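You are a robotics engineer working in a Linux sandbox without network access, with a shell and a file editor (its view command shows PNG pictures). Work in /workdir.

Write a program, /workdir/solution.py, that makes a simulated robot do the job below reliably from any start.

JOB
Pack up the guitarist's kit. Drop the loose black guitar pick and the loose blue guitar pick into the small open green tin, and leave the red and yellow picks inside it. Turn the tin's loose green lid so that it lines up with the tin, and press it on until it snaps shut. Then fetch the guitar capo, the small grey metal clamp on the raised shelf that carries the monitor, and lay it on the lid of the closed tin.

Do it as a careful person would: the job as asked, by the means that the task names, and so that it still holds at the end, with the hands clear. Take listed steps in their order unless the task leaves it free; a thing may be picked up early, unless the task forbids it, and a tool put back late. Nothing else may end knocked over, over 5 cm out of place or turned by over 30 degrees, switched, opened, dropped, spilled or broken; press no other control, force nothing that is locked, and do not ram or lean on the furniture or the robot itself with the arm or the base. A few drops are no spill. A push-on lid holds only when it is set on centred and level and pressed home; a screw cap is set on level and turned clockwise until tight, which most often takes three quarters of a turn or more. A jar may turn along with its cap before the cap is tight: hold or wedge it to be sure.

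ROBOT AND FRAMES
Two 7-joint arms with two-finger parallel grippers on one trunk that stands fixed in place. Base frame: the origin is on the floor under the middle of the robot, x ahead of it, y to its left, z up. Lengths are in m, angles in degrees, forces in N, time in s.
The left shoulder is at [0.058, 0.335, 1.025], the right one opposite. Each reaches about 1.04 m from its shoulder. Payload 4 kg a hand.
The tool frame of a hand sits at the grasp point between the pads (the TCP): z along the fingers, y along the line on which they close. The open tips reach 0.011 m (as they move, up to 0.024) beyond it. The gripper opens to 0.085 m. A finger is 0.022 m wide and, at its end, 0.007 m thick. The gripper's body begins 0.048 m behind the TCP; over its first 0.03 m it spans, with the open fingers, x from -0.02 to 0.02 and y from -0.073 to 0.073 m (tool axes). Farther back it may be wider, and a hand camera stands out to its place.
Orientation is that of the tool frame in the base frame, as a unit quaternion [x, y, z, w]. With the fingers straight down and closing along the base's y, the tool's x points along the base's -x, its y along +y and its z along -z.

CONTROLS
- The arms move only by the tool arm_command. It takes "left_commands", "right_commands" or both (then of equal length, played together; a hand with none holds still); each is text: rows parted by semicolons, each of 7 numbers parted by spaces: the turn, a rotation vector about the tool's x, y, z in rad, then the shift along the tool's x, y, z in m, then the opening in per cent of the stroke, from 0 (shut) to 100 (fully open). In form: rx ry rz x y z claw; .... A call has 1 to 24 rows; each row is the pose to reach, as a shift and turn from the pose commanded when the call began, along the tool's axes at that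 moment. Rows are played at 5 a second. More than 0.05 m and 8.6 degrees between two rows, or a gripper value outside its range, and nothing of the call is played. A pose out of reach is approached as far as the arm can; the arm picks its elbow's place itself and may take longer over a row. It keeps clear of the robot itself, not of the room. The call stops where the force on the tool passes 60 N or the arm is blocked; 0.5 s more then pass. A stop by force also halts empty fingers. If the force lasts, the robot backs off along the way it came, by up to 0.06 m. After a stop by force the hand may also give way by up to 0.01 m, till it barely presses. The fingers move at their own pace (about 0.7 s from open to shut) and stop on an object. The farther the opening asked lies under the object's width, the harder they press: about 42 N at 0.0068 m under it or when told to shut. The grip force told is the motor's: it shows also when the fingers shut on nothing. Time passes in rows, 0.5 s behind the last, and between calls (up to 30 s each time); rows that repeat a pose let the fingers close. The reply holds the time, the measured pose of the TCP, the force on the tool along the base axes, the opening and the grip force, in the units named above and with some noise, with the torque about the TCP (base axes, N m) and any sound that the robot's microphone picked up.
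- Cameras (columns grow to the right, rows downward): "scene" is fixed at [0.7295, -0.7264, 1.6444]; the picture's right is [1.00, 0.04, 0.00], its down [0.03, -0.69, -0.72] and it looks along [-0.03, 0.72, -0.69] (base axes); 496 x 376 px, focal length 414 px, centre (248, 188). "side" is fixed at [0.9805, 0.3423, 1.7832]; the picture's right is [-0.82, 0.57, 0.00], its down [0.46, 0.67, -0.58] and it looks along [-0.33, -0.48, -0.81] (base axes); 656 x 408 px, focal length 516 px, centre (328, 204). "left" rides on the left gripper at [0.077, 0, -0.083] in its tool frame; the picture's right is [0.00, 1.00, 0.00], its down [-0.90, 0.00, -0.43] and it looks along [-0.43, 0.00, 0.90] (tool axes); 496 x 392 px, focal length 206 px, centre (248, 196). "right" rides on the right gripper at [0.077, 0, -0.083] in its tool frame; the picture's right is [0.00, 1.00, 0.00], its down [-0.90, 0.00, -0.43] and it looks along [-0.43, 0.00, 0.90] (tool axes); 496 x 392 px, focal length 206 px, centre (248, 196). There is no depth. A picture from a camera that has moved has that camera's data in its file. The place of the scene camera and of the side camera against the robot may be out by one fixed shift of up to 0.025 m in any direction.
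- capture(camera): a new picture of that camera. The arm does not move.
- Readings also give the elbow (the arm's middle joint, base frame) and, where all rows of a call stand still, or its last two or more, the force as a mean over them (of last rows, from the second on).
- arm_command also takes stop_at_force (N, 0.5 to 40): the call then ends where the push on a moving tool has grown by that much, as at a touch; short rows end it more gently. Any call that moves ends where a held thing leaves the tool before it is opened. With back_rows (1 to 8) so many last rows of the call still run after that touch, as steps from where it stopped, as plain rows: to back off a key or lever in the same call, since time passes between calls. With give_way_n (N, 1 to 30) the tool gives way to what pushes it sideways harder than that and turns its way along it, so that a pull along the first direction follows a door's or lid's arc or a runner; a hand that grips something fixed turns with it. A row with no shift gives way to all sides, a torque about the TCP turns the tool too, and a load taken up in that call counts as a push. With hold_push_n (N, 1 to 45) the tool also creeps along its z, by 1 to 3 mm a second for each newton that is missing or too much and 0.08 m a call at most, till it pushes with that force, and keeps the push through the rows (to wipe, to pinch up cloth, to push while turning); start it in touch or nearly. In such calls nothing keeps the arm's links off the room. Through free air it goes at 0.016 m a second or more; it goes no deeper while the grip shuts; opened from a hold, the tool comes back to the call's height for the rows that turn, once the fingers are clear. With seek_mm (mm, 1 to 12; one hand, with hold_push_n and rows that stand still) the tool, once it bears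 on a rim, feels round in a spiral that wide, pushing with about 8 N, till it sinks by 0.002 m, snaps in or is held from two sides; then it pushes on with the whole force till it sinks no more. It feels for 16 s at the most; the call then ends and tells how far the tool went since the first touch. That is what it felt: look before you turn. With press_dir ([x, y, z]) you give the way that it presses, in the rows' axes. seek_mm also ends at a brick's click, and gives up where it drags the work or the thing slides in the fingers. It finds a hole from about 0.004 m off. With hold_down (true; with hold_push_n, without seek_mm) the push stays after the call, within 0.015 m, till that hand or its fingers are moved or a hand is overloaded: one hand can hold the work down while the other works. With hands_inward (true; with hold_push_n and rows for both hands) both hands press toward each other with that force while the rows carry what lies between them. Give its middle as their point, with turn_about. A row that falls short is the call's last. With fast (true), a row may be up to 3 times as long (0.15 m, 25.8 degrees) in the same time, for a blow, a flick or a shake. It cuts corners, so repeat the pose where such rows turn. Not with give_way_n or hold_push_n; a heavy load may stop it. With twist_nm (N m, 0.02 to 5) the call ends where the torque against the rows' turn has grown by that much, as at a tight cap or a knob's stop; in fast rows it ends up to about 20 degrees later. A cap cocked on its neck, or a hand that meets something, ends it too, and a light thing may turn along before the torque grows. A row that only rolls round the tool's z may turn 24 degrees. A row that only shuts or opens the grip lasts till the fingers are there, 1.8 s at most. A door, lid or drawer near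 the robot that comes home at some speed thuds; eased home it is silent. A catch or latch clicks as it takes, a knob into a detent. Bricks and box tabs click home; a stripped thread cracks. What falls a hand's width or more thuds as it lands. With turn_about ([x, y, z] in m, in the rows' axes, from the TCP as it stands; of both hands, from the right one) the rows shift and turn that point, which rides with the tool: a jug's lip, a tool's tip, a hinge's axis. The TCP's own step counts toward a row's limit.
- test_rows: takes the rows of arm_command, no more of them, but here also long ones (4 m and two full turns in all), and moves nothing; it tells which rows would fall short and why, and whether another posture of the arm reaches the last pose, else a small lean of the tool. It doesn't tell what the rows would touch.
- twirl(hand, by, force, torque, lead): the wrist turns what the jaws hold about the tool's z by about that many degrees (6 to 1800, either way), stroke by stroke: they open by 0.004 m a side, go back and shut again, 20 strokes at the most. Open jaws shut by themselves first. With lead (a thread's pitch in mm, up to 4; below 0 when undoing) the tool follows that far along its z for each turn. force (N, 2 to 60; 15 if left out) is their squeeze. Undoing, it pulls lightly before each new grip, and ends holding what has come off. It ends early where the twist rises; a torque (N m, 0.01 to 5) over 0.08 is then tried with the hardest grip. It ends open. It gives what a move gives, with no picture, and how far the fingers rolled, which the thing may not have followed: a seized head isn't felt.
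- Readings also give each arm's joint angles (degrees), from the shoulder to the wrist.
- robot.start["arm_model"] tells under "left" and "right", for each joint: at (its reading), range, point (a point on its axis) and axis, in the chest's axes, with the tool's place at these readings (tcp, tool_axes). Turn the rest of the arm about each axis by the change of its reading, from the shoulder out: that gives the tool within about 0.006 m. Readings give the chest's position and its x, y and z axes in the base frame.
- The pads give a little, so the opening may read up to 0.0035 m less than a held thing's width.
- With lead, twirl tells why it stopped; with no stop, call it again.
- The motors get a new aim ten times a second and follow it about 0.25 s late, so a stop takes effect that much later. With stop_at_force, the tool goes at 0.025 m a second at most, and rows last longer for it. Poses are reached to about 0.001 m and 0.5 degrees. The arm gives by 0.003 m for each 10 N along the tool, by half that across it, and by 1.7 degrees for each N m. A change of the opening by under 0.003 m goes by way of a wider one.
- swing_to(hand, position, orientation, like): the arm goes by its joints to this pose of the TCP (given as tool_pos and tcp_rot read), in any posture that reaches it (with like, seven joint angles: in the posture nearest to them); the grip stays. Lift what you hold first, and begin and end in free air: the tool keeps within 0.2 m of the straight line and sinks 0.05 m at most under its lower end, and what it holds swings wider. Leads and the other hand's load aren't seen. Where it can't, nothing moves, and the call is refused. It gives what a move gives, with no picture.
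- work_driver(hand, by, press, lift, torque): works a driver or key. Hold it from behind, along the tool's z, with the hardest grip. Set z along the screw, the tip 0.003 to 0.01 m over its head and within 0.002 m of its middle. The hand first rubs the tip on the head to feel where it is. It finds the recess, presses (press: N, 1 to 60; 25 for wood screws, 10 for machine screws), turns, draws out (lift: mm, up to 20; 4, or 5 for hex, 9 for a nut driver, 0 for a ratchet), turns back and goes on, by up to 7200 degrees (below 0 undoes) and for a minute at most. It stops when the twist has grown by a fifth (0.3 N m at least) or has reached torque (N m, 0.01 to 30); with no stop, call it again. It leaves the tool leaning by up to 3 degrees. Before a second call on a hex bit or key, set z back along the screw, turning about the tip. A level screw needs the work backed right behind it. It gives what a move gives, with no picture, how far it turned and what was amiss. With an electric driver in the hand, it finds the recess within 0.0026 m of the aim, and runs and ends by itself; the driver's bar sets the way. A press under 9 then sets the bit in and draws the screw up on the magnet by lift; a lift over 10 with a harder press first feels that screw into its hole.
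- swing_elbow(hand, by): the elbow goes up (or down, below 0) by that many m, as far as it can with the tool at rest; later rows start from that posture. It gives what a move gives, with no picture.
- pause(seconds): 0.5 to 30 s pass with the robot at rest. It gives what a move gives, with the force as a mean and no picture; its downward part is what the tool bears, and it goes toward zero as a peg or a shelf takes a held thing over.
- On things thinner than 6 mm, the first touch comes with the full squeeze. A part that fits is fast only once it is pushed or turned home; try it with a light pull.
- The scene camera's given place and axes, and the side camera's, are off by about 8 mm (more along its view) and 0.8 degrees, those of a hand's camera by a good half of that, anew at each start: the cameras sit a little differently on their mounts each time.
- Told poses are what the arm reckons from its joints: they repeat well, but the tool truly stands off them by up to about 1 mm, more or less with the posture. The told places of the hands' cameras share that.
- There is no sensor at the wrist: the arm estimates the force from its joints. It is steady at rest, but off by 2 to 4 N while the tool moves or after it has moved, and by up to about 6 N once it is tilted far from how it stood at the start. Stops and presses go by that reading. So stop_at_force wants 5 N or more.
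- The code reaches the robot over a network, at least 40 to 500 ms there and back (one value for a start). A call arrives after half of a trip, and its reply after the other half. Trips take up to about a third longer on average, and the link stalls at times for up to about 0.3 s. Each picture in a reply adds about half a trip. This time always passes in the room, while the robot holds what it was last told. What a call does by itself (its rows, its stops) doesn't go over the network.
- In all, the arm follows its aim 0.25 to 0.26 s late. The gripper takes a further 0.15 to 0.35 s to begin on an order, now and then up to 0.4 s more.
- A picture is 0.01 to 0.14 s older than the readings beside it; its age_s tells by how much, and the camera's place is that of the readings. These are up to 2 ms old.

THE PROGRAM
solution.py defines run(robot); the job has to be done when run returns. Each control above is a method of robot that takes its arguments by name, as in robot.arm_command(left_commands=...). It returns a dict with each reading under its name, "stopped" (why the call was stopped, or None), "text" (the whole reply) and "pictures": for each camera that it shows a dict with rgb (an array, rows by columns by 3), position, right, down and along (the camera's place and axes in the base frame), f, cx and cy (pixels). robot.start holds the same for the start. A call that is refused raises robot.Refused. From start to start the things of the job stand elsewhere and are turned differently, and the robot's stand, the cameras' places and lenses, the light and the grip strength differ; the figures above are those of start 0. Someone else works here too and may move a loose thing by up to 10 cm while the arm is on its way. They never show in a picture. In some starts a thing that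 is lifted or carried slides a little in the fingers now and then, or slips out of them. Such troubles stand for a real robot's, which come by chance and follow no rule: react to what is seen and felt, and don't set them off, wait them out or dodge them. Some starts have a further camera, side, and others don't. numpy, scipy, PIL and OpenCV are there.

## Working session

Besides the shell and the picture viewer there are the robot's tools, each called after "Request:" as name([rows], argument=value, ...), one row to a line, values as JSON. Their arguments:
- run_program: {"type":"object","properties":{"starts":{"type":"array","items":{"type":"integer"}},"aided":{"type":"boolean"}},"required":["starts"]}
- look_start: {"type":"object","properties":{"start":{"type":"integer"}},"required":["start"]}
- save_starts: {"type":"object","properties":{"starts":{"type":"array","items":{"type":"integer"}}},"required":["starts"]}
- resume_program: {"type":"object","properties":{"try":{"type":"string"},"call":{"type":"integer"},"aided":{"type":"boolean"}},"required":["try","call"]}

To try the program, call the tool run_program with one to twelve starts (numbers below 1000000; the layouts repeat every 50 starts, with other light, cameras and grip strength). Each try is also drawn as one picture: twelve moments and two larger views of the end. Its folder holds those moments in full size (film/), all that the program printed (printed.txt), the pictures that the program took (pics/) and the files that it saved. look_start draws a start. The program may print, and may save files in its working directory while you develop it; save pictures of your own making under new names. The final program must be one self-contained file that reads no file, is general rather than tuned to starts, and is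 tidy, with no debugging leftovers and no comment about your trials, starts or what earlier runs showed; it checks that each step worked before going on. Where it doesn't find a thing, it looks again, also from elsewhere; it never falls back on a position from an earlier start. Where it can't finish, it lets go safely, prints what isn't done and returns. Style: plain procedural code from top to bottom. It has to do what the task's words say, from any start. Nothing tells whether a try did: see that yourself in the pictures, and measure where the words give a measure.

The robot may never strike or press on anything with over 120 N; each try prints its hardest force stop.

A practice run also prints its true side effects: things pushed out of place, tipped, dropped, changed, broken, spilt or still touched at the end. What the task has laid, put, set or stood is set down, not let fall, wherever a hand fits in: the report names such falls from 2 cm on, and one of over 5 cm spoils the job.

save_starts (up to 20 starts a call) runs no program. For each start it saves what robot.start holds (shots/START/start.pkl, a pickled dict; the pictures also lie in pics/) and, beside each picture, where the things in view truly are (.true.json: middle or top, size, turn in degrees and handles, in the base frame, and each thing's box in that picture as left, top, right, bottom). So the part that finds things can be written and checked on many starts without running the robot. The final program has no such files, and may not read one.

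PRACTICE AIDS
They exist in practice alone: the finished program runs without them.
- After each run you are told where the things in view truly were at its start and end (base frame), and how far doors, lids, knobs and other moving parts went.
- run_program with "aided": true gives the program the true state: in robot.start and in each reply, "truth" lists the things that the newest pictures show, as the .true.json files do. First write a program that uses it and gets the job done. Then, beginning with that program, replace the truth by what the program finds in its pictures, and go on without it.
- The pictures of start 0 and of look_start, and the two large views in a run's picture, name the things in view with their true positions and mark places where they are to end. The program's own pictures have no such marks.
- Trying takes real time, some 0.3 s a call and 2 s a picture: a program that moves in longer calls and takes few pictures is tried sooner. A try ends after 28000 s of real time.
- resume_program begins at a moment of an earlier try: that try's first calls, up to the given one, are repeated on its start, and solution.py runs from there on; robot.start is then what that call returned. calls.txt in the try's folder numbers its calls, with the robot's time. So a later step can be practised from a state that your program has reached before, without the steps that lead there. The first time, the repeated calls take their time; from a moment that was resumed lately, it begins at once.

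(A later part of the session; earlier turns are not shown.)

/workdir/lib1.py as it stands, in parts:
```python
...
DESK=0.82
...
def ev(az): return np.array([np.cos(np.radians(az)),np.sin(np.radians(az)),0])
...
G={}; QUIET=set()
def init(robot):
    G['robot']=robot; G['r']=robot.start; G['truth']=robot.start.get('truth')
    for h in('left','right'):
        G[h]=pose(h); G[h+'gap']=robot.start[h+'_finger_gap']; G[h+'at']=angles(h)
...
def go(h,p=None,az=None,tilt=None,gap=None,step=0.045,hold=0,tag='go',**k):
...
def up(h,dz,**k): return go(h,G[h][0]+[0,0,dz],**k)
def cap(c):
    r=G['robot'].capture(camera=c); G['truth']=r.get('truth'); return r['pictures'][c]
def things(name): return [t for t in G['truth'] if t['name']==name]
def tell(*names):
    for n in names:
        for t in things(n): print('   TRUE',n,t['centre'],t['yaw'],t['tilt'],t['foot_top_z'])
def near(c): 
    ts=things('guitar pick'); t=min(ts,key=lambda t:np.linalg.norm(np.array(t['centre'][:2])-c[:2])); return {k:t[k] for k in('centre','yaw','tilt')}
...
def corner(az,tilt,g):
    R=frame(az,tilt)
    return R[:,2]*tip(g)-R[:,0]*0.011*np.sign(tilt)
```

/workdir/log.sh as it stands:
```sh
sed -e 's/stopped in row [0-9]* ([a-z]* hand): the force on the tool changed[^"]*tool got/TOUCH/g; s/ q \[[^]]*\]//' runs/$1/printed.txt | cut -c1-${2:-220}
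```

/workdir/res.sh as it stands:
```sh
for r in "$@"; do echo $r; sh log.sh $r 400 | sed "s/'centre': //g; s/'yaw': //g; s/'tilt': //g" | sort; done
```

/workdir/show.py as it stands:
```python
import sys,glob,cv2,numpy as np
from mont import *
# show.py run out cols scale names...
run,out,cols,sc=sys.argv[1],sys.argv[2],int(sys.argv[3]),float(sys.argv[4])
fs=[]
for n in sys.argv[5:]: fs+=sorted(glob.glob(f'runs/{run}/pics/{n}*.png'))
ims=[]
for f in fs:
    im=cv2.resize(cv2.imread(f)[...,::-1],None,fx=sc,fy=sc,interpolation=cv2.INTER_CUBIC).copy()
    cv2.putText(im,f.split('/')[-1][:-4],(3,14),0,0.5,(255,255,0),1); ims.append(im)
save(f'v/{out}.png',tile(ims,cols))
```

Request:
run_program(starts=[36,19], aided=true)

```text
start 36: the program ran to its end; ended at 175 s after 132 calls; force stops 0; side effects: none; picture: runs/010_start36/film.png
truly, at the start (base frame, m): guitar pick middle [0.617, 0.154, 0.821], turned -124.0 degrees; pick tin middle [0.771, 0.192, 0.83], turned 101.0 degrees; guitar pick middle [0.646, 0.321, 0.821], turned -31.0 degrees; guitar capo middle [0.988, -0.258, 0.987], turned -93.0 degrees; tin lid middle [0.63, 0.25, 0.824], turned -90.0 degrees
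truly, at the end (base frame, m): guitar pick middle [0.596, 0.17, 0.821], turned -125.0 degrees; pick tin middle [0.771, 0.192, 0.83], turned 101.0 degrees; guitar pick middle [0.639, 0.31, 0.821], turned -27.0 degrees; guitar capo middle [0.988, -0.258, 0.987], turned -93.0 degrees; tin lid middle [0.63, 0.25, 0.824], turned -90.0 degrees; guitar pick middle [0.752, 0.19, 0.825], turned -169.0 degrees; guitar pick middle [0.787, 0.197, 0.825], turned -169.0 degrees; instant print middle [0.825, 0.522, 0.981], turned -86.0 degrees; input one button middle [0.945, 0.307, 0.939], slid to -0.0 (shut 0.0, open 0.002); input two button middle [0.945, 0.288, 0.939], slid to -0.0 (shut 0.0, open 0.002); phantom power button middle [0.945, 0.298, 0.921], slid to -0.0 (shut 0.0, open 0.002); input load knob middle [0.939, 0.325, 0.876], turned to 190.0 degrees (shut 0.0, open 270.0); test tone button middle [0.945, 0.276, 0.921], slid to -0.0 (shut 0.0, open 0.002); bass knob middle [0.939, 0.267, 0.876], turned to 135.0 degrees (shut 0.0, open 270.0); low cut knob middle [0.939, 0.296, 0.847], turned to 68.0 degrees (shut 0.0, open 270.0); interface power button middle [0.945, 0.418, 0.928], slid to -0.0 (shut 0.0, open 0.002)
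truly, parts that move: pop filter turns from 0 (shut) to -60 (open) degrees: -0 at the start, -0 to -0 on the way, -0 at the end; ctrl key slides from 0 (shut) to 2 (open) mm: -0 at the start, -0 to -0 on the way, -0 at the end; shift key slides from 0 (shut) to 2 (open) mm: -0 at the start, -0 to -0 on the way, -0 at the end; caps key slides from 0 (shut) to 2 (open) mm: -0 at the start, -0 to -0 on the way, -0 at the end; fn key slides from 0 (shut) to 2 (open) mm: -0 at the start, -0 to -0 on the way, -0 at the end; tab key slides from 0 (shut) to 2 (open) mm: -0 at the start, -0 to -0 on the way, -0 at the end; grave key slides from 0 (shut) to 2 (open) mm: -0 at the start, -0 to -0 on the way, -0 at the end; letter a key slides from 0 (shut) to 2 (open) mm: -0 at the start, -0 to -0 on the way, -0 at the end
yaw': -31.0, 'tilt': 0} {'centre': [0.644, 0.32, 0.821], 'yaw': -30.0, 'tilt': 0} {'centre': [0.644, 0.319, 0.821], 'yaw': -29.0, 'tilt': 0}
RES 1 l tilt 12 off -0.0025 -0.0001 ask 0.0232 az -29 OK 0.0244 3.5 3.1 z0 0.8 dz 0.3 {'centre': [0.644, 0.319, 0.821], 'yaw': -29.0, 'tilt': 0} {'centre': [0.644, 0.32, 0.821], 'yaw': -29.0, 'tilt': 0} {'centre': [0.643, 0.319, 0.831], 'yaw': -29.0, 'tilt': 0}
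RES 1 l tilt 12 off -0.004 0.0001 ask 0.0242 az -29 FAIL 0.0235 0.1 0.0 z0 0.7 dz 0.7 {'centre': [0.644, 0.319, 0.821], 'yaw': -29.0, 'tilt': 0} {'centre': [0.643, 0.318, 0.822], 'yaw': -28.0, 'tilt': 11} {'centre': [0.643, 0.317, 0.821], 'yaw': -28.0, 'tilt': 0}
RES 1 l tilt 7 off -0.004 -0.0000 ask 0.0232 az -28 OK 0.0241 2.6 2.6 z0 0.7 dz 0.5 {'centre': [0.643, 0.317, 0.821], 'yaw': -28.0, 'tilt': 0} {'centre': [0.643, 0.317, 0.821], 'yaw': -27.0, 'tilt': 0} {'centre': [0.643, 0.317, 0.832], 'yaw': -27.0, 'tilt': 0}
RES 1 l tilt 12 off -0.001 -0.0001 ask 0.0242 az -27 OK 0.0249 2.5 2.3 z0 0.8 dz 0.4 {'centre': [0.643, 0.317, 0.821], 'yaw': -27.0, 'tilt': 0} {'centre': [0.643, 0.317, 0.821], 'yaw': -27.0, 'tilt': 0} {'centre': [0.643, 0.317, 0.832], 'yaw': -27.0, 'tilt': 0}
RES 1 l tilt 7 off -0.001 0.0002 ask 0.0232 az -27 FAIL 0.0244 14.3 0.0 z0 0.7 dz 0.5 {'centre': [0.643, 0.318, 0.821], 'yaw': -27.0, 'tilt': 0} {'centre': [0.643, 0.319, 0.821], 'yaw': -26.0, 'tilt': 0} {'centre': [0.641, 0.315, 0.821], 'yaw': -27.0, 'tilt': 0}
RES 1 l tilt 7 off -0.0025 0.0000 ask 0.0242 az -27 OK 0.0249 1.0 0.9 z0 0.5 dz 0.5 {'centre': [0.641, 0.315, 0.821], 'yaw': -27.0, 'tilt': 0} {'centre': [0.641, 0.314, 0.821], 'yaw': -27.0, 'tilt': 0} {'centre': [0.641, 0.314, 0.832], 'yaw': -27.0, 'tilt': 0}
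RES 1 l tilt 7 off -0.004 0.0001 ask 0.0242 az -27 FAIL 0.0244 0.2 0.1 z0 0.6 dz 0.4 {'centre': [0.641, 0.316, 0.821], 'yaw': -27.0, 'tilt': 0} {'centre': [0.641, 0.316, 0.821], 'yaw': -26.0, 'tilt': 0} {'centre': [0.641, 0.316, 0.821], 'yaw': -26.0, 'tilt': 0}
RES 1 l tilt 7 off -0.001 -0.0003 ask 0.0242 az -26 FAIL 0.0249 1.3 0.0 z0 0.7 dz 0.3 {'centre': [0.641, 0.316, 0.821], 'yaw': -26.0, 'tilt': 0} {'centre': [0.641, 0.316, 0.821], 'yaw': -26.0, 'tilt': 0} {'centre': [0.64, 0.316, 0.821], 'yaw': -26.0, 'tilt': 0}
RES 1 l tilt 12 off -0.001 -0.0003 ask 0.0232 az -26 FAIL 0.0224 22.9 0.1 z0 0.7 dz 0.7 {'centre': [0.64, 0.316, 0.821], 'yaw': -26.0, 'tilt': 0} {'centre': [0.641, 0.315, 0.82], 'yaw': -25.0, 'tilt': 1} {'centre': [0.639, 0.31, 0.821], 'yaw': -27.0, 'tilt': 4}

start 19: the program ran to its end; ended at 211 s after 147 calls; force stops 0; side effects: none; picture: runs/010_start19/film.png
truly, at the start (base frame, m): guitar pick middle [0.543, -0.126, 0.821], turned 87.0 degrees; pick tin middle [0.574, 0.046, 0.83], turned 3.0 degrees; guitar pick middle [0.685, 0.013, 0.821], turned -73.0 degrees; guitar capo middle [0.988, -0.358, 0.987], turned -93.0 degrees; tin lid middle [0.63, 0.15, 0.824], turned -90.0 degrees; guitar pick middle [0.575, 0.065, 0.825], turned 93.0 degrees; guitar pick middle [0.577, 0.029, 0.825], turned 93.0 degrees
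truly, at the end (base frame, m): guitar pick middle [0.538, -0.126, 0.821], turned 91.0 degrees; pick tin middle [0.574, 0.046, 0.83], turned 3.0 degrees; guitar pick middle [0.676, 0.012, 0.821], turned -65.0 degrees; guitar capo middle [0.988, -0.358, 0.987], turned -93.0 degrees; tin lid middle [0.63, 0.15, 0.824], turned -90.0 degrees; guitar pick middle [0.577, 0.029, 0.825], turned 93.0 degrees; guitar pick middle [0.575, 0.065, 0.825], turned 93.0 degrees; ctrl key middle [0.71, -0.178, 0.827], slid to -0.0 (shut 0.0, open 0.002); shift key middle [0.728, -0.185, 0.827], slid to -0.0 (shut 0.0, open 0.002); caps key middle [0.747, -0.181, 0.827], slid to -0.0 (shut 0.0, open 0.002); tab key middle [0.765, -0.178, 0.827], slid to -0.0 (shut 0.0, open 0.002); grave key middle [0.783, -0.174, 0.827], slid to -0.0 (shut 0.0, open 0.002); fn key middle [0.71, -0.204, 0.827], slid to -0.0 (shut 0.0, open 0.002); escape key middle [0.801, -0.178, 0.827], slid to -0.0 (shut 0.0, open 0.002); letter a key middle [0.747, -0.206, 0.827], slid to -0.0 (shut 0.0, open 0.002); input trim knob middle [0.938, 0.004, 0.934], turned to 135.0 degrees (shut 0.0, open 270.0)
truly, parts that move: ctrl key slides from 0 (shut) to 2 (open) mm: -0 at the start, -0 to -0 on the way, -0 at the end; fn key slides from 0 (shut) to 2 (open) mm: -0 at the start, -0 to -0 on the way, -0 at the end; shift key slides from 0 (shut) to 2 (open) mm: -0 at the start, -0 to -0 on the way, -0 at the end; alt key slides from 0 (shut) to 2 (open) mm: -0 at the start, -0 to -0 on the way, -0 at the end; letter z key slides from 0 (shut) to 2 (open) mm: -0 at the start, -0 to -0 on the way, -0 at the end; caps key slides from 0 (shut) to 2 (open) mm: -0 at the start, -0 to -0 on the way, -0 at the end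; letter x key slides from 0 (shut) to 2 (open) mm: -0 at the start, -0 to -0 on the way, -0 at the end; letter a key slides from 0 (shut) to 2 (open) mm: -0 at the start, -0 to -0 on the way, -0 at the end
3, 0.821], 'yaw': -71.0, 'tilt': 0} {'centre': [0.683, 0.013, 0.821], 'yaw': -71.0, 'tilt': 0} {'centre': [0.682, 0.013, 0.831], 'yaw': -71.0, 'tilt': 0}
RES 1 l tilt 12 off -0.001 -0.0005 ask 0.0242 az -71 OK 0.0248 1.3 1.7 z0 0.1 dz 0.4 {'centre': [0.683, 0.013, 0.821], 'yaw': -71.0, 'tilt': 0} {'centre': [0.683, 0.013, 0.821], 'yaw': -70.0, 'tilt': 0} {'centre': [0.683, 0.012, 0.832], 'yaw': -70.0, 'tilt': 0}
RES 1 l tilt 7 off -0.004 0.0000 ask 0.0232 az -70 OK 0.0248 2.5 2.3 z0 0.1 dz 0.7 {'centre': [0.682, 0.011, 0.821], 'yaw': -70.0, 'tilt': 0} {'centre': [0.681, 0.011, 0.821], 'yaw': -70.0, 'tilt': 1} {'centre': [0.682, 0.011, 0.832], 'yaw': -70.0, 'tilt': 1}
RES 1 l tilt 12 off -0.004 0.0003 ask 0.0232 az -69 OK 0.0248 2.7 2.4 z0 0.3 dz 0.4 {'centre': [0.681, 0.011, 0.821], 'yaw': -69.0, 'tilt': 0} {'centre': [0.681, 0.01, 0.821], 'yaw': -69.0, 'tilt': 1} {'centre': [0.68, 0.01, 0.831], 'yaw': -69.0, 'tilt': 1}
RES 1 l tilt 7 off -0.004 0.0001 ask 0.0242 az -69 OK 0.0253 1.3 0.9 z0 0.2 dz 0.5 {'centre': [0.68, 0.01, 0.821], 'yaw': -69.0, 'tilt': 0} {'centre': [0.679, 0.01, 0.822], 'yaw': -67.0, 'tilt': 8} {'centre': [0.679, 0.011, 0.833], 'yaw': -67.0, 'tilt': 8}
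RES 1 l tilt 12 off -0.001 -0.0002 ask 0.0232 az -67 OK 0.0248 3.1 3.0 z0 0.2 dz 0.3 {'centre': [0.68, 0.011, 0.821], 'yaw': -67.0, 'tilt': 0} {'centre': [0.681, 0.011, 0.821], 'yaw': -67.0, 'tilt': 0} {'centre': [0.68, 0.011, 0.832], 'yaw': -67.0, 'tilt': 0}
RES 1 l tilt 12 off -0.0025 -0.0005 ask 0.0232 az -67 OK 0.0248 2.1 2.4 z0 0.3 dz 0.3 {'centre': [0.679, 0.011, 0.821], 'yaw': -67.0, 'tilt': 0} {'centre': [0.679, 0.011, 0.821], 'yaw': -67.0, 'tilt': 0} {'centre': [0.679, 0.011, 0.832], 'yaw': -67.0, 'tilt': 0}
RES 1 l tilt 7 off -0.0025 0.0007 ask 0.0232 az -67 OK 0.0248 2.0 3.0 z0 0.4 dz 0.2 {'centre': [0.679, 0.011, 0.821], 'yaw': -67.0, 'tilt': 0} {'centre': [0.679, 0.011, 0.821], 'yaw': -67.0, 'tilt': 0} {'centre': [0.678, 0.011, 0.831], 'yaw': -67.0, 'tilt': 0}
RES 1 l tilt 7 off -0.001 0.0001 ask 0.0232 az -67 OK 0.0248 2.2 1.8 z0 0.3 dz 0.4 {'centre': [0.678, 0.012, 0.821], 'yaw': -67.0, 'tilt': 0} {'centre': [0.677, 0.011, 0.823], 'yaw': -65.0, 'tilt': 9} {'centre': [0.678, 0.012, 0.834], 'yaw': -65.0, 'tilt': 9}
RES 1 l tilt 12 off -0.0025 -0.0005 ask 0.0242 az -65 FAIL 0.0248 0.9 0.1 z0 0.1 dz 0.5 {'centre': [0.677, 0.013, 0.821], 'yaw': -65.0, 'tilt': 0} {'centre': [0.676, 0.012, 0.821], 'yaw': -65.0, 'tilt': 0} {'centre': [0.676, 0.012, 0.821], 'yaw': -65.0, 'tilt': 0}
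```

```bash
cd /workdir; sh res.sh $(ls runs | tail -2)
```

```text
010_start19
RES 0 r tilt 12 off -0.001 0.0002 ask 0.0242 az 91 OK 0.0248 1.7 1.1 z0 0.4 dz 0.4 {[0.54, -0.126, 0.821], 91.0, 0} {[0.54, -0.126, 0.821], 91.0, 0} {[0.54, -0.126, 0.832], 91.0, 0}
RES 0 r tilt 12 off -0.001 0.0004 ask 0.0232 az 90 OK 0.0248 2.3 2.3 z0 0.1 dz 0.5 {[0.54, -0.125, 0.821], 90.0, 0} {[0.54, -0.125, 0.821], 90.0, 0} {[0.539, -0.126, 0.832], 90.0, 0}
RES 0 r tilt 12 off -0.0025 -0.0001 ask 0.0242 az 91 FAIL 0.0248 0.2 0.1 z0 0.4 dz 0.4 {[0.54, -0.126, 0.821], 91.0, 0} {[0.54, -0.126, 0.821], 91.0, 0} {[0.539, -0.126, 0.821], 91.0, 0}
RES 0 r tilt 12 off -0.0025 -0.0002 ask 0.0232 az 91 OK 0.0243 1.8 1.6 z0 0.3 dz 0.2 {[0.538, -0.126, 0.821], 91.0, 0} {[0.539, -0.126, 0.821], 91.0, 0} {[0.538, -0.126, 0.831], 91.0, 0}
RES 0 r tilt 12 off -0.004 -0.0002 ask 0.0232 az 88 OK 0.0248 2.3 2.4 z0 0.2 dz 0.5 {[0.542, -0.126, 0.821], 88.0, 0} {[0.542, -0.126, 0.821], 89.0, 1} {[0.542, -0.126, 0.832], 89.0, 1}
RES 0 r tilt 12 off -0.004 0.0001 ask 0.0242 az 91 FAIL 0.0248 0.5 0.0 z0 0.2 dz 0.6 {[0.539, -0.126, 0.821], 91.0, 0} {[0.539, -0.126, 0.821], 91.0, 0} {[0.538, -0.126, 0.821], 91.0, 0}
RES 0 r tilt 7 off -0.001 -0.0003 ask 0.0232 az 88 OK 0.0248 1.9 2.0 z0 0.1 dz 0.4 {[0.542, -0.126, 0.821], 88.0, 0} {[0.542, -0.126, 0.821], 88.0, 0} {[0.542, -0.126, 0.831], 88.0, 0}
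RES 0 r tilt 7 off -0.001 0.0003 ask 0.0242 az 87 FAIL 0.0248 0.2 0.0 z0 0.0 dz 0.5 {[0.543, -0.126, 0.821], 87.0, 0} {[0.543, -0.126, 0.821], 88.0, 0} {[0.542, -0.126, 0.821], 88.0, 0}
RES 0 r tilt 7 off -0.0025 -0.0005 ask 0.0232 az 89 OK 0.0248 3.3 2.9 z0 0.3 dz 0.4 {[0.541, -0.126, 0.821], 89.0, 0} {[0.541, -0.126, 0.821], 90.0, 3} {[0.54, -0.126, 0.832], 90.0, 3}
RES 0 r tilt 7 off -0.0025 0.0001 ask 0.0242 az 89 OK 0.0253 0.9 1.2 z0 0.2 dz 0.4 {[0.541, -0.126, 0.821], 89.0, 0} {[0.541, -0.126, 0.821], 89.0, 1} {[0.54, -0.127, 0.832], 89.0, 1}
RES 0 r tilt 7 off -0.004 -0.0004 ask 0.0232 az 90 OK 0.0243 2.5 1.5 z0 0.3 dz 0.5 {[0.54, -0.126, 0.821], 90.0, 0} {[0.54, -0.125, 0.821], 90.0, 0} {[0.54, -0.126, 0.831], 90.0, 0}
RES 0 r tilt 7 off -0.004 0.0001 ask 0.0242 az 90 OK 0.0253 1.3 1.1 z0 0.2 dz 0.3 {[0.54, -0.126, 0.821], 90.0, 0} {[0.54, -0.126, 0.821], 91.0, 2} {[0.539, -0.126, 0.832], 91.0, 2}
RES 1 l tilt 12 off -0.001 -0.0002 ask 0.0232 az -67 OK 0.0248 3.1 3.0 z0 0.2 dz 0.3 {[0.68, 0.011, 0.821], -67.0, 0} {[0.681, 0.011, 0.821], -67.0, 0} {[0.68, 0.011, 0.832], -67.0, 0}
RES 1 l tilt 12 off -0.001 -0.0005 ask 0.0242 az -71 OK 0.0248 1.3 1.7 z0 0.1 dz 0.4 {[0.683, 0.013, 0.821], -71.0, 0} {[0.683, 0.013, 0.821], -70.0, 0} {[0.683, 0.012, 0.832], -70.0, 0}
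RES 1 l tilt 12 off -0.0025 -0.0005 ask 0.0232 az -67 OK 0.0248 2.1 2.4 z0 0.3 dz 0.3 {[0.679, 0.011, 0.821], -67.0, 0} {[0.679, 0.011, 0.821], -67.0, 0} {[0.679, 0.011, 0.832], -67.0, 0}
RES 1 l tilt 12 off -0.0025 -0.0005 ask 0.0242 az -65 FAIL 0.0248 0.9 0.1 z0 0.1 dz 0.5 {[0.677, 0.013, 0.821], -65.0, 0} {[0.676, 0.012, 0.821], -65.0, 0} {[0.676, 0.012, 0.821], -65.0, 0}
RES 1 l tilt 12 off -0.004 0.0000 ask 0.0242 az -73 FAIL 0.024 0.0 0.2 z0 0.2 dz 0.4 {[0.685, 0.013, 0.821], -73.0, 0} {[0.684, 0.013, 0.821], -72.0, 0} {[0.683, 0.013, 0.821], -72.0, 0}
RES 1 l tilt 12 off -0.004 0.0003 ask 0.0232 az -69 OK 0.0248 2.7 2.4 z0 0.3 dz 0.4 {[0.681, 0.011, 0.821], -69.0, 0} {[0.681, 0.01, 0.821], -69.0, 1} {[0.68, 0.01, 0.831], -69.0, 1}
RES 1 l tilt 7 off -0.001 -0.0002 ask 0.0242 az -71 OK 0.0248 1.6 1.6 z0 0.0 dz 0.3 {[0.683, 0.013, 0.821], -71.0, 0} {[0.683, 0.013, 0.821], -71.0, 0} {[0.682, 0.013, 0.831], -71.0, 0}
RES 1 l tilt 7 off -0.001 0.0001 ask 0.0232 az -67 OK 0.0248 2.2 1.8 z0 0.3 dz 0.4 {[0.678, 0.012, 0.821], -67.0, 0} {[0.677, 0.011, 0.823], -65.0, 9} {[0.678, 0.012, 0.834], -65.0, 9}
RES 1 l tilt 7 off -0.0025 0.0002 ask 0.0242 az -72 OK 0.0253 1.8 1.3 z0 0.3 dz 0.4 {[0.683, 0.013, 0.821], -72.0, 0} {[0.683, 0.012, 0.821], -71.0, 2} {[0.684, 0.013, 0.832], -71.0, 2}
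RES 1 l tilt 7 off -0.0025 0.0007 ask 0.0232 az -67 OK 0.0248 2.0 3.0 z0 0.4 dz 0.2 {[0.679, 0.011, 0.821], -67.0, 0} {[0.679, 0.011, 0.821], -67.0, 0} {[0.678, 0.011, 0.831], -67.0, 0}
RES 1 l tilt 7 off -0.004 0.0000 ask 0.0232 az -70 OK 0.0248 2.5 2.3 z0 0.1 dz 0.7 {[0.682, 0.011, 0.821], -70.0, 0} {[0.681, 0.011, 0.821], -70.0, 1} {[0.682, 0.011, 0.832], -70.0, 1}
RES 1 l tilt 7 off -0.004 0.0001 ask 0.0242 az -69 OK 0.0253 1.3 0.9 z0 0.2 dz 0.5 {[0.68, 0.01, 0.821], -69.0, 0} {[0.679, 0.01, 0.822], -67.0, 8} {[0.679, 0.011, 0.833], -67.0, 8}
010_start36
RES 0 l tilt 12 off -0.001 0.0003 ask 0.0232 az 56 FAIL 0.0235 0.0 0.1 z0 0.5 dz 1.2 {[0.599, 0.168, 0.821], -124.0, 0} {[0.597, 0.169, 0.821], -125.0, 4} {[0.597, 0.169, 0.821], -125.0, 0}
RES 0 l tilt 12 off -0.001 0.0005 ask 0.0242 az 55 OK 0.0249 1.3 1.7 z0 0.6 dz 0.6 {[0.607, 0.16, 0.821], -125.0, 0} {[0.607, 0.159, 0.821], -125.0, 0} {[0.606, 0.16, 0.832], -125.0, 0}
RES 0 l tilt 12 off -0.0025 -0.0002 ask 0.0242 az 55 OK 0.0249 2.4 2.1 z0 0.6 dz 0.5 {[0.616, 0.154, 0.821], -125.0, 0} {[0.616, 0.154, 0.821], -125.0, 1} {[0.616, 0.155, 0.832], -125.0, 1}
RES 0 l tilt 12 off -0.0025 0.0001 ask 0.0232 az 55 FAIL 0.0137 0.0 0.4 z0 0.6 dz 2.8 {[0.616, 0.155, 0.821], -125.0, 0} {[0.613, 0.157, 0.821], -125.0, 0} {[0.61, 0.16, 0.821], -125.0, 0}
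RES 0 l tilt 12 off -0.004 0.0001 ask 0.0232 az 56 OK 0.0241 2.1 2.1 z0 0.6 dz 0.4 {[0.617, 0.154, 0.821], -124.0, 0} {[0.616, 0.154, 0.821], -124.0, 0} {[0.616, 0.154, 0.831], -124.0, 0}
RES 0 l tilt 12 off -0.004 0.0001 ask 0.0242 az 56 OK 0.0244 0.6 0.2 z0 0.6 dz 0.4 {[0.608, 0.159, 0.821], -124.0, 0} {[0.607, 0.16, 0.821], -124.0, 0} {[0.607, 0.16, 0.831], -124.0, 0}
RES 0 l tilt 7 off -0.001 -0.0000 ask 0.0242 az 55 OK 0.0249 2.1 2.1 z0 0.7 dz 0.5 {[0.601, 0.165, 0.821], -125.0, 4} {[0.601, 0.165, 0.821], -125.0, 0} {[0.601, 0.165, 0.832], -125.0, 0}
RES 0 l tilt 7 off -0.001 0.0001 ask 0.0232 az 55 FAIL 0.0235 0.3 0.0 z0 0.6 dz 1.6 {[0.601, 0.165, 0.821], -125.0, 0} {[0.599, 0.167, 0.821], -124.0, 4} {[0.599, 0.167, 0.821], -124.0, 0}
RES 0 l tilt 7 off -0.0025 -0.0004 ask 0.0232 az 55 FAIL 0.0227 0.4 0.1 z0 0.7 dz 1.2 {[0.606, 0.16, 0.821], -125.0, 0} {[0.601, 0.165, 0.821], -125.0, 4} {[0.601, 0.165, 0.821], -125.0, 4}
RES 0 l tilt 7 off -0.0025 0.0002 ask 0.0242 az 55 OK 0.0249 1.0 0.9 z0 0.5 dz 0.3 {[0.597, 0.169, 0.821], -125.0, 0} {[0.597, 0.17, 0.821], -125.0, 0} {[0.597, 0.169, 0.832], -125.0, 0}
RES 0 l tilt 7 off -0.004 -0.0000 ask 0.0242 az 56 FAIL 0.0249 0.2 0.1 z0 0.8 dz 0.4 {[0.599, 0.167, 0.821], -124.0, 0} {[0.599, 0.167, 0.821], -124.0, 0} {[0.599, 0.168, 0.821], -124.0, 0}
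RES 0 l tilt 7 off -0.004 -0.0003 ask 0.0232 az 55 OK 0.0244 4.0 3.4 z0 0.7 dz 0.5 {[0.61, 0.16, 0.821], -125.0, 0} {[0.609, 0.158, 0.821], -124.0, 0} {[0.608, 0.158, 0.832], -124.0, 0}
RES 1 l tilt 12 off -0.001 -0.0001 ask 0.0242 az -27 OK 0.0249 2.5 2.3 z0 0.8 dz 0.4 {[0.643, 0.317, 0.821], -27.0, 0} {[0.643, 0.317, 0.821], -27.0, 0} {[0.643, 0.317, 0.832], -27.0, 0}
RES 1 l tilt 12 off -0.001 -0.0003 ask 0.0232 az -26 FAIL 0.0224 22.9 0.1 z0 0.7 dz 0.7 {[0.64, 0.316, 0.821], -26.0, 0} {[0.641, 0.315, 0.82], -25.0, 1} {[0.639, 0.31, 0.821], -27.0, 4}
RES 1 l tilt 12 off -0.0025 -0.0001 ask 0.0232 az -29 OK 0.0244 3.5 3.1 z0 0.8 dz 0.3 {[0.644, 0.319, 0.821], -29.0, 0} {[0.644, 0.32, 0.821], -29.0, 0} {[0.643, 0.319, 0.831], -29.0, 0}
RES 1 l tilt 12 off -0.0025 -0.0012 ask 0.0242 az -31 FAIL 0.0244 0.4 0.1 z0 0.8 dz 0.5 {[0.646, 0.321, 0.821], -31.0, 0} {[0.646, 0.321, 0.821], -31.0, 0} {[0.646, 0.32, 0.821], -31.0, 0}
RES 1 l tilt 12 off -0.004 0.0001 ask 0.0242 az -29 FAIL 0.0235 0.1 0.0 z0 0.7 dz 0.7 {[0.644, 0.319, 0.821], -29.0, 0} {[0.643, 0.318, 0.822], -28.0, 11} {[0.643, 0.317, 0.821], -28.0, 0}
RES 1 l tilt 12 off -0.004 0.0002 ask 0.0232 az -31 FAIL 0.0232 0.9 0.1 z0 0.7 dz 0.7 {[0.645, 0.32, 0.821], -31.0, 0} {[0.644, 0.32, 0.821], -30.0, 0} {[0.644, 0.319, 0.821], -29.0, 0}
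RES 1 l tilt 7 off -0.001 -0.0003 ask 0.0242 az -26 FAIL 0.0249 1.3 0.0 z0 0.7 dz 0.3 {[0.641, 0.316, 0.821], -26.0, 0} {[0.641, 0.316, 0.821], -26.0, 0} {[0.64, 0.316, 0.821], -26.0, 0}
RES 1 l tilt 7 off -0.001 0.0002 ask 0.0232 az -27 FAIL 0.0244 14.3 0.0 z0 0.7 dz 0.5 {[0.643, 0.318, 0.821], -27.0, 0} {[0.643, 0.319, 0.821], -26.0, 0} {[0.641, 0.315, 0.821], -27.0, 0}
RES 1 l tilt 7 off -0.0025 0.0000 ask 0.0242 az -27 OK 0.0249 1.0 0.9 z0 0.5 dz 0.5 {[0.641, 0.315, 0.821], -27.0, 0} {[0.641, 0.314, 0.821], -27.0, 0} {[0.641, 0.314, 0.832], -27.0, 0}
RES 1 l tilt 7 off -0.0025 0.0004 ask 0.0232 az -31 OK 0.0244 4.6 5.5 z0 0.5 dz 0.5 {[0.646, 0.32, 0.821], -31.0, 0} {[0.645, 0.321, 0.821], -31.0, 0} {[0.645, 0.32, 0.832], -31.0, 0}
RES 1 l tilt 7 off -0.004 -0.0000 ask 0.0232 az -28 OK 0.0241 2.6 2.6 z0 0.7 dz 0.5 {[0.643, 0.317, 0.821], -28.0, 0} {[0.643, 0.317, 0.821], -27.0, 0} {[0.643, 0.317, 0.832], -27.0, 0}
RES 1 l tilt 7 off -0.004 0.0001 ask 0.0242 az -27 FAIL 0.0244 0.2 0.1 z0 0.6 dz 0.4 {[0.641, 0.316, 0.821], -27.0, 0} {[0.641, 0.316, 0.821], -26.0, 0} {[0.641, 0.316, 0.821], -26.0, 0}
```

```bash
cd /workdir; cat > e7.py <<'E'
def run(robot):
    init(robot)
    h='left'
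    go('right',[0.35,-0.45,1.15])
    c=np.array([0.654,0.042,DESK])
    go(h,c+[0,0,0.12],-20,35,0.0); cap(h)
    p=c-corner(-20,35,0)
    go(h,p+[0,0,0.008]); go(h,p+[0,0,-0.006],step=0.003,stop_at_force=5,tag='touch')
    up(h,-0.001); print(near(c))
    go(h,G[h][0]+[0.06,0,0],step=0.01,tag='drag'); print(near(c))
    go(h,G[h][0]+[-0.04,-0.04,0],step=0.015,tag='drag'); print(near(c))
    up(h,0.08); print(near(c))
    # lid
    c=np.array([0.63,0.2,DESK]); tl=15
    p=c-corner(0,tl,0.066)+[0,0,0.001]-ev(0)*0.008
    go(h,p+[0,0,0.06],0,tl,0.08); cap(h)
    go(h,p); go(h,gap=0.062,hold=2); tell('tin lid'); cap(h)
    up(h,0.04); tell('tin lid'); cap(h)
    t=np.array([0.542,0.092,DESK]); 
    rel=Rot.from_euler('z',-86,degrees=True).apply(p-c)
    go(h,t+rel+[0,0,0.04],-86); tell('tin lid'); cap(h)
    go(h,t+rel+[0,0,0.024]); tell('tin lid'); cap(h)
    go(h,t+rel+[0,0,0.008],step=0.002,stop_at_force=6,tag='touch'); tell('tin lid','pick tin'); cap(h)
    for i in range(5):
        up(h,-0.002,hold=2); tell('tin lid')
    cap(h)
    go(h,gap=0.076,hold=2); up(h,0.04); tell('tin lid','pick tin'); cap(h)
    go(h,t+[0,0,0.06],-86,0,0.02)
    go(h,t+[0,0,0.035],step=0.002,stop_at_force=6,tag='touch'); tell('tin lid')
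    go(h,hold=10,hold_push_n=30); tell('tin lid','pick tin')
    up(h,0.05); cap(h); cap('scene'); tell('tin lid','pick tin')
    go(h,[0.35,0.45,1.15])
    h='right'
    go(h,[0.7,-0.3,1.1],0,55,0.085)
    b=np.array([0.968,-0.308,0.975])
    p=b-corner(-3,55,0.072)+[0,0,0.002]
    go(h,p+[-0.06,0,0.06],-3,55); cap(h)
    go(h,p+[0,0,0.03]); cap(h)
    go(h,p,step=0.005,stop_at_force=6); cap(h)
    go(h,gap=0.0,hold=2); cap(h); tell('guitar capo')
    up(h,0.02,step=0.005); cap(h); tell('guitar capo')
    go(h,[0.85,-0.3,1.02]); tell('guitar capo')
    d=np.array(things('guitar capo')[0]['centre'])-G[h][0]; print('rel',d)
    rel=Rot.from_euler('z',7,degrees=True).apply(d)
    q=np.array([0.542,0.092,0.842+0.012])-rel
    go(h,q+[0,0,0.03],4); cap(h); tell('guitar capo')
    go(h,q+[0,0,-0.01],step=0.003,stop_at_force=5); cap(h); tell('guitar capo')
    go(h,gap=0.085,hold=2); go(h,G[h][0]+[-0.01,0,0.06]); cap(h); cap('scene'); tell('guitar capo','tin lid','pick tin')
E
cat lib1.py e7.py > solution.py
```

```text
(no output)
```

Request:
run_program(starts=[0], aided=true)

```text
start 0: the program ran to its end; ended at 91 s after 61 calls; force stops 0; side effects: none; picture: runs/011_start0/film.png
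truly, at the start (base frame, m): guitar pick middle [0.654, 0.042, 0.821], turned -76.0 degrees; pick tin middle [0.542, 0.092, 0.83], turned 4.0 degrees; guitar pick middle [0.542, 0.0, 0.821], turned -122.0 degrees; guitar capo middle [0.988, -0.308, 0.987], turned -93.0 degrees; tin lid middle [0.63, 0.2, 0.824], turned -90.0 degrees; guitar pick middle [0.542, 0.111, 0.825], turned 94.0 degrees; guitar pick middle [0.545, 0.075, 0.825], turned 94.0 degrees
truly, at the end (base frame, m): guitar pick middle [0.678, 0.042, 0.821], turned -74.0 degrees; pick tin middle [0.544, 0.09, 0.83], turned 4.0 degrees; guitar pick middle [0.542, 0.0, 0.821], turned -122.0 degrees; guitar capo middle [0.996, -0.314, 0.987], turned -92.0 degrees; tin lid middle [0.544, 0.09, 0.838], turned -176.0 degrees; guitar pick middle [0.544, 0.11, 0.825], turned 94.0 degrees; guitar pick middle [0.547, 0.074, 0.825], turned 94.0 degrees; ctrl key middle [0.71, -0.128, 0.827], slid to -0.0 (shut 0.0, open 0.002); fn key middle [0.71, -0.153, 0.827], slid to -0.0 (shut 0.0, open 0.002); shift key middle [0.728, -0.135, 0.827], slid to -0.0 (shut 0.0, open 0.002); alt key middle [0.71, -0.176, 0.827], slid to -0.0 (shut 0.0, open 0.002); caps key middle [0.747, -0.131, 0.827], slid to -0.0 (shut 0.0, open 0.002); letter z key middle [0.728, -0.165, 0.827], slid to -0.0 (shut 0.0, open 0.002)
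truly, parts that move: pop filter turns from 0 (shut) to -60 (open) degrees: -0 at the start, -0 to -0 on the way, -0 at the end; ctrl key slides from 0 (shut) to 2 (open) mm: -0 at the start, -0 to -0 on the way, -0 at the end; shift key slides from 0 (shut) to 2 (open) mm: -0 at the start, -0 to -0 on the way, -0 at the end; caps key slides from 0 (shut) to 2 (open) mm: -0 at the start, -0 to -0 on the way, -0 at the end; tab key slides from 0 (shut) to 2 (open) mm: -0 at the start, -0 to -0 on the way, -0 at the end; fn key slides from 0 (shut) to 2 (open) mm: -0 at the start, -0 to -0 on the way, -0 at the end; grave key slides from 0 (shut) to 2 (open) mm: -0 at the start, -0 to -0 on the way, -0 at the end; letter a key slides from 0 (shut) to 2 (open) mm: -0 at the start, -0 to -0 on the way, -0 at the end
1 0.0 q [-11.2, 16.8, -20.0, 103.0, 60.9, 11.5, -60.1] []
go [ 0.9019 -0.3077  1.0547] -3 55 t=66.6 stop: None pos [0.9023, -0.3081, 1.056] F [3.0, 2.0, 2.3] gap 0.0851 0.0 q [-8.9, 46.6, -26.9, 62.9, 56.6, 26.1, -44.9] []
go [ 0.9619 -0.3077  1.0247] -3 55 t=67.8 stop: None pos [0.9623, -0.3077, 1.0263] F [2.9, 0.3, 3.6] gap 0.0851 0.1 q [-6.7, 57.4, -29.1, 46.9, 54.3, 29.8, -36.6] []
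go [ 0.9619 -0.3077  0.9947] -3 55 t=70.3 stop: stopped in row 7 (right hand): the force on the tool changed by as much as was asked; the  pos [0.9621, -0.3075, 1.0039] F [2.6, 1.2, 4.0] gap 0.0851 0.4 q [-6.7, 58.3, -28.0, 49.2, 57.6, 27.1, -40.7] []
go [ 0.9621 -0.3075  1.0039] -3 55 t=71.7 stop: None pos [0.9625, -0.3087, 1.0114] F [1.0, 0.8, 10.1] gap 0.0 22.0 q [-6.7, 57.9, -28.1, 48.9, 57.4, 27.4, -40.6] []
OFF TRACK [ 0.9621 -0.3075  1.0039] [ 0.9625 -0.3087  1.0114] [-6.7, 57.9, -28.1, 48.9, 57.4, 27.4, -40.6]
   TRUE guitar capo [0.996, -0.314, 0.987] -92.0 0 [0.976, 0.999]
go [ 0.9621 -0.3075  1.0239] -3 55 t=73.5 stop: stopped in row 5 (right hand): the held thing left the tool; the commanded pose is now the pos [0.9619, -0.3078, 1.0155] F [2.2, 0.9, 2.6] gap 0.0 33.6 q [-6.8, 57.8, -28.9, 48.1, 56.4, 28.6, -39.0] []
   TRUE guitar capo [0.996, -0.314, 0.987] -92.0 2 [0.975, 1.0]
go [ 0.85 -0.3   1.02] -3 55 t=75.0 stop: None pos [0.8495, -0.2999, 1.0215] F [2.8, 1.4, 1.8] gap 0.0 33.1 q [-0.4, 39.3, -8.7, 80.3, 65.3, 12.0, -65.8] []
   TRUE guitar capo [0.996, -0.314, 0.987] -92.0 2 [0.975, 1.0]
rel [ 0.146 -0.014 -0.033]
go [0.3954 0.0881 0.917 ] 4 55 t=83.2 stop: None pos [0.396, 0.0877, 0.9191] F [2.3, -0.5, 2.0] gap 0.0 33.5 q [94.8, 37.3, 23.7, 113.8, -104.9, -39.7, 41.6] []
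   TRUE guitar capo [0.996, -0.314, 0.987] -92.0 2 [0.975, 1.0]
go [0.3954 0.0881 0.877 ] 4 55 t=87.5 stop: None pos [0.3949, 0.0876, 0.8792] F [2.5, -0.7, 1.8] gap 0.0 34.0 q [95.9, 43.1, 25.2, 114.9, -100.4, -36.5, 32.8] []
   TRUE guitar capo [0.996, -0.314, 0.987] -92.0 2 [0.975, 1.0]
go [0.3954 0.0881 0.877 ] 4 55 t=89.7 stop: None pos [0.3947, 0.0877, 0.8793] F [2.4, -0.7, 1.9] gap 0.0851 0.2 q [95.9, 43.1, 25.2, 114.9, -100.4, -36.5, 32.8] []
go [0.3854 0.0881 0.937 ] 4 55 t=90.7 stop: None pos [0.3849, 0.0881, 0.9387] F [2.4, 0.1, 0.7] gap 0.0851 0.1 q [95.6, 34.4, 22.5, 113.3, -108.2, -42.4, 46.2] []
   TRUE guitar capo [0.996, -0.314, 0.987] -92.0 2 [0.975, 1.0]
   TRUE tin lid [0.544, 0.09, 0.838] -176.0 0 [0.834, 0.842]
   TRUE pick tin [0.544, 0.09, 0.83] 4.0 0 [0.82, 0.84]
```

```bash
cd /workdir; R=$(ls runs | tail -1); sh log.sh $R 260;  python3 show.py $R a 4 1 0[1-9] 00[1-9]
```

```text
go [ 0.35 -0.45  1.15] -180 0 t=5.0 stop: None pos [0.3432, -0.2969, 1.1649] F [0.6, 1.1, 0.3] gap 0.0851 0.2 []
go [ 0.35 -0.45  1.15] -180 0 t=10.0 stop: None pos [0.3492, -0.4266, 1.152] F [0.0, 0.0, 1.1] gap 0.0851 0.0 []
go [ 0.35 -0.45  1.15] -180 0 t=11.4 stop: None pos [0.3494, -0.4501, 1.1494] F [0.2, 1.5, 1.0] gap 0.0851 0.0 []
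go [0.654 0.042 0.94 ] -20 35 t=16.4 stop: None pos [0.6541, 0.0429, 0.9405] F [-0.5, 0.3, 0.6] gap 0.0 34.1 []
go [0.6495 0.0436 0.854 ] -20 35 t=17.8 stop: None pos [0.6487, 0.0444, 0.8541] F [0.3, -0.1, 0.1] gap 0.0 33.6 []
touch [0.6495 0.0436 0.84  ] -20 35 t=19.4 stop: stopped in row 5 (left hand): the force on the tool changed by as much as was asked; the c pos [0.6494, 0.0442, 0.8467] F [-0.8, -0.4, 2.4] gap 0.0 32.1 []
go [0.6494 0.0442 0.8457] -20 35 t=20.3 stop: None pos [0.6491, 0.044, 0.8468] F [-0.7, 0.7, 3.3] gap 0.0 31.8 []
{'centre': [0.654, 0.041, 0.821], 'yaw': -76.0, 'tilt': 0}
drag [0.7094 0.0442 0.8457] -20 35 t=22.3 stop: None pos [0.7084, 0.044, 0.8458] F [-1.5, -1.5, 2.5] gap 0.0 33.7 []
{'centre': [0.688, 0.039, 0.821], 'yaw': -71.0, 'tilt': 0}
drag [0.6694 0.0042 0.8457] -20 35 t=23.8 stop: None pos [0.6684, 0.0037, 0.8458] F [-0.2, 0.1, 0.7] gap 0.0 33.8 []
{'centre': [0.678, 0.042, 0.821], 'yaw': -74.0, 'tilt': 0}
go [0.6694 0.0042 0.9257] -20 35 t=24.8 stop: None pos [0.6687, 0.0046, 0.9256] F [0.3, -0.2, 0.2] gap 0.0 33.8 []
{'centre': [0.678, 0.042, 0.821], 'yaw': -74.0, 'tilt': 0}
go [0.6282 0.2    0.9002] 0 15 t=26.4 stop: None pos [0.6277, 0.1996, 0.901] F [0.3, -0.3, -0.4] gap 0.0808 0.1 []
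go [0.6282 0.2    0.8402] 0 15 t=27.7 stop: None pos [0.6278, 0.2001, 0.8396] F [0.2, 0.1, 1.9] gap 0.0803 0.1 []
go [0.6282 0.2    0.8402] 0 15 t=29.3 stop: None pos [0.6276, 0.1993, 0.8404] F [-0.5, 0.2, 0.9] gap 0.0659 20.7 []
   TRUE tin lid [0.63, 0.2, 0.824] -90.0 0 [0.82, 0.828]
go [0.6282 0.2    0.8802] 0 15 t=30.3 stop: None pos [0.6277, 0.2005, 0.8803] F [0.3, 0.3, 0.7] gap 0.0659 20.3 []
   TRUE tin lid [0.63, 0.201, 0.864] -90.0 0 [0.86, 0.868]
go [0.5419 0.0938 0.8802] -86 15 t=33.5 stop: None pos [0.5413, 0.0933, 0.88] F [0.6, -0.4, 1.8] gap 0.0659 20.7 []
   TRUE tin lid [0.541, 0.091, 0.863] -176.0 1 [0.859, 0.868]
go [0.5419 0.0938 0.8642] -86 15 t=34.5 stop: None pos [0.5419, 0.0938, 0.865] F [-1.1, 1.2, 1.0] gap 0.0659 20.1 []
   TRUE tin lid [0.542, 0.092, 0.848] -176.0 0 [0.844, 0.853]
touch [0.5419 0.0938 0.8482] -86 15 t=36.9 stop: stopped in row 8 (left hand): the force on the tool changed by as much as was asked; the c pos [0.5416, 0.094, 0.8562] F [-0.8, 0.5, 1.9] gap 0.0659 20.7 []
   TRUE tin lid [0.542, 0.092, 0.84] -176.0 0 [0.835, 0.844]
   TRUE pick tin [0.542, 0.092, 0.83] 4.0 0 [0.82, 0.84]
go [0.5416 0.094  0.8542] -86 15 t=38.2 stop: None pos [0.542, 0.0937, 0.856] F [-1.4, 0.3, 4.2] gap 0.0659 20.8 []
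   TRUE tin lid [0.542, 0.092, 0.839] -176.0 0 [0.835, 0.843]
go [0.5416 0.094  0.8522] -86 15 t=39.5 stop: None pos [0.5423, 0.0935, 0.8558] F [-1.1, 0.8, 7.1] gap 0.0659 20.2 []
   TRUE tin lid [0.542, 0.091, 0.839] -176.0 0 [0.835, 0.843]
go [0.5416 0.094  0.8502] -86 15 t=40.7 stop: None pos [0.5425, 0.0933, 0.8557] F [-1.6, 1.9, 9.8] gap 0.0659 20.8 []
OFF TRACK [0.5416 0.094  0.8502] [0.5425 0.0933 0.8557] [6.3, 39.8, -18.8, 91.6, -2.7, 43.5, 67.5]
   TRUE tin lid [0.543, 0.091, 0.839] -176.0 0 [0.835, 0.843]
go [0.5416 0.094  0.8482] -86 15 t=41.9 stop: None pos [0.5429, 0.093, 0.8556] F [-1.6, 2.3, 11.4] gap 0.0659 20.5 []
OFF TRACK [0.5416 0.094  0.8482] [0.5429 0.093  0.8556] [6.3, 39.8, -18.9, 91.6, -2.7, 43.4, 67.6]
   TRUE tin lid [0.543, 0.091, 0.839] -176.0 0 [0.835, 0.843]
go [0.5416 0.094  0.8462] -86 15 t=43.1 stop: None pos [0.5429, 0.093, 0.8543] F [-2.8, 2.0, 13.9] gap 0.0659 21.0 ['heard: snap']
OFF TRACK [0.5416 0.094  0.8462] [0.5429 0.093  0.8543] [6.5, 40.0, -18.7, 91.3, -2.6, 43.6, 67.5]
   TRUE tin lid [0.543, 0.091, 0.838] -176.0 0 [0.834, 0.842]
go [0.5416 0.094  0.8462] -86 15 t=45.3 stop: None pos [0.5429, 0.0931, 0.8545] F [-0.2, 1.2, -0.2] gap 0.0765 0.0 []
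OFF TRACK [0.5416 0.094  0.8462] [0.5429 0.0931 0.8545] [6.4, 40.0, -18.8, 91.4, -2.6, 43.6, 67.4]
go [0.5416 0.094  0.8862] -86 15 t=46.1 stop: None pos [0.5414, 0.0929, 0.8862] F [0.3, 0.9, -0.6] gap 0.0765 0.0 []
   TRUE tin lid [0.543, 0.091, 0.838] -176.0 0 [0.834, 0.842]
   TRUE pick tin [0.543, 0.091, 0.83] 4.0 0 [0.82, 0.84]
go [0.542 0.092 0.88 ] -86 0 t=48.0 stop: None pos [0.542, 0.0911, 0.8794] F [-1.0, 0.7, -0.4] gap 0.0195 0.1 []
touch [0.542 0.092 0.855] -86 0 t=50.7 stop: stopped in row 10 (left hand): the force on the tool changed by as much as was asked; the  pos [0.5418, 0.0916, 0.866] F [0.9, 1.7, 1.3] gap 0.0195 0.2 []
   TRUE tin lid [0.543, 0.091, 0.838] -176.0 0 [0.834, 0.842]
go [0.5418 0.0916 0.866 ] -86 -0 t=53.5 stop: None pos [0.5435, 0.0904, 0.865] F [-4.9, 4.3, 29.5] gap 0.0208 3.5 []
   TRUE tin lid [0.545, 0.09, 0.838] -176.0 0 [0.834, 0.842]
   TRUE pick tin [0.545, 0.09, 0.83] 4.0 0 [0.82, 0.84]
go [0.5435 0.0904 0.915 ] -86 0 t=54.7 stop: stopped in row 2 (left hand): the held thing left the tool; the commanded pose is now the  pos [0.542, 0.0909, 0.8871] F [0.6, 1.8, 2.2] gap 0.0195 0.0 []
   TRUE tin lid [0.544, 0.09, 0.838] -176.0 0 [0.834, 0.842]
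   TRUE pick tin [0.544, 0.09, 0.83] 4.0 0 [0.82, 0.84]
go [0.35 0.45 1.15] -86 0 t=58.6 stop: None pos [0.3507, 0.4513, 1.1493] F [-0.1, 1.3, 0.2] gap 0.0195 0.2 []
go [ 0.7 -0.3  1.1] 0 55 t=63.6 stop: None pos [0.6463, -0.3233, 1.1083] F [1.8, -0.8, 3.8] gap 0.0851 0.1 []
go [ 0.7 -0.3  1.1] 0 55 t=65.0 stop: None pos [0.6997, -0.3001, 1.1012] F [0.1, 1.3, 2.3] gap 0.0851 0.0 []
go [ 0.9019 -0.3077  1.0547] -3 55 t=66.6 stop: None pos [0.9023, -0.3081, 1.056] F [3.0, 2.0, 2.3] gap 0.0851 0.0 []
go [ 0.9619 -0.3077  1.0247] -3 55 t=67.8 stop: None pos [0.9623, -0.3077, 1.0263] F [2.9, 0.3, 3.6] gap 0.0851 0.1 []
go [ 0.9619 -0.3077  0.9947] -3 55 t=70.3 stop: stopped in row 7 (right hand): the force on the tool changed by as much as was asked; the  pos [0.9621, -0.3075, 1.0039] F [2.6, 1.2, 4.0] gap 0.0851 0.4 []
go [ 0.9621 -0.3075  1.0039] -3 55 t=71.7 stop: None pos [0.9625, -0.3087, 1.0114] F [1.0, 0.8, 10.1] gap 0.0 22.0 []
OFF TRACK [ 0.9621 -0.3075  1.0039] [ 0.9625 -0.3087  1.0114] [-6.7, 57.9, -28.1, 48.9, 57.4, 27.4, -40.6]
   TRUE guitar capo [0.996, -0.314, 0.987] -92.0 0 [0.976, 0.999]
go [ 0.9621 -0.3075  1.0239] -3 55 t=73.5 stop: stopped in row 5 (right hand): the held thing left the tool; the commanded pose is now the pos [0.9619, -0.3078, 1.0155] F [2.2, 0.9, 2.6] gap 0.0 33.6 []
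   TRUE guitar capo [0.996, -0.314, 0.987] -92.0 2 [0.975, 1.0]
go [ 0.85 -0.3   1.02] -3 55 t=75.0 stop: None pos [0.8495, -0.2999, 1.0215] F [2.8, 1.4, 1.8] gap 0.0 33.1 []
   TRUE guitar capo [0.996, -0.314, 0.987] -92.0 2 [0.975, 1.0]
rel [ 0.146 -0.014 -0.033]
go [0.3954 0.0881 0.917 ] 4 55 t=83.2 stop: None pos [0.396, 0.0877, 0.9191] F [2.3, -0.5, 2.0] gap 0.0 33.5 []
   TRUE guitar capo [0.996, -0.314, 0.987] -92.0 2 [0.975, 1.0]
go [0.3954 0.0881 0.877 ] 4 55 t=87.5 stop: None pos [0.3949, 0.0876, 0.8792] F [2.5, -0.7, 1.8] gap 0.0 34.0 []
   TRUE guitar capo [0.996, -0.314, 0.987] -92.0 2 [0.975, 1.0]
go [0.3954 0.0881 0.877 ] 4 55 t=89.7 stop: None pos [0.3947, 0.0877, 0.8793] F [2.4, -0.7, 1.9] gap 0.0851 0.2 []
go [0.3854 0.0881 0.937 ] 4 55 t=90.7 stop: None pos [0.3849, 0.0881, 0.9387] F [2.4, 0.1, 0.7] gap 0.0851 0.1 []
   TRUE guitar capo [0.996, -0.314, 0.987] -92.0 2 [0.975, 1.0]
   TRUE tin lid [0.544, 0.09, 0.838] -176.0 0 [0.834, 0.842]
   TRUE pick tin [0.544, 0.09, 0.83] 4.0 0 [0.82, 0.84]
```

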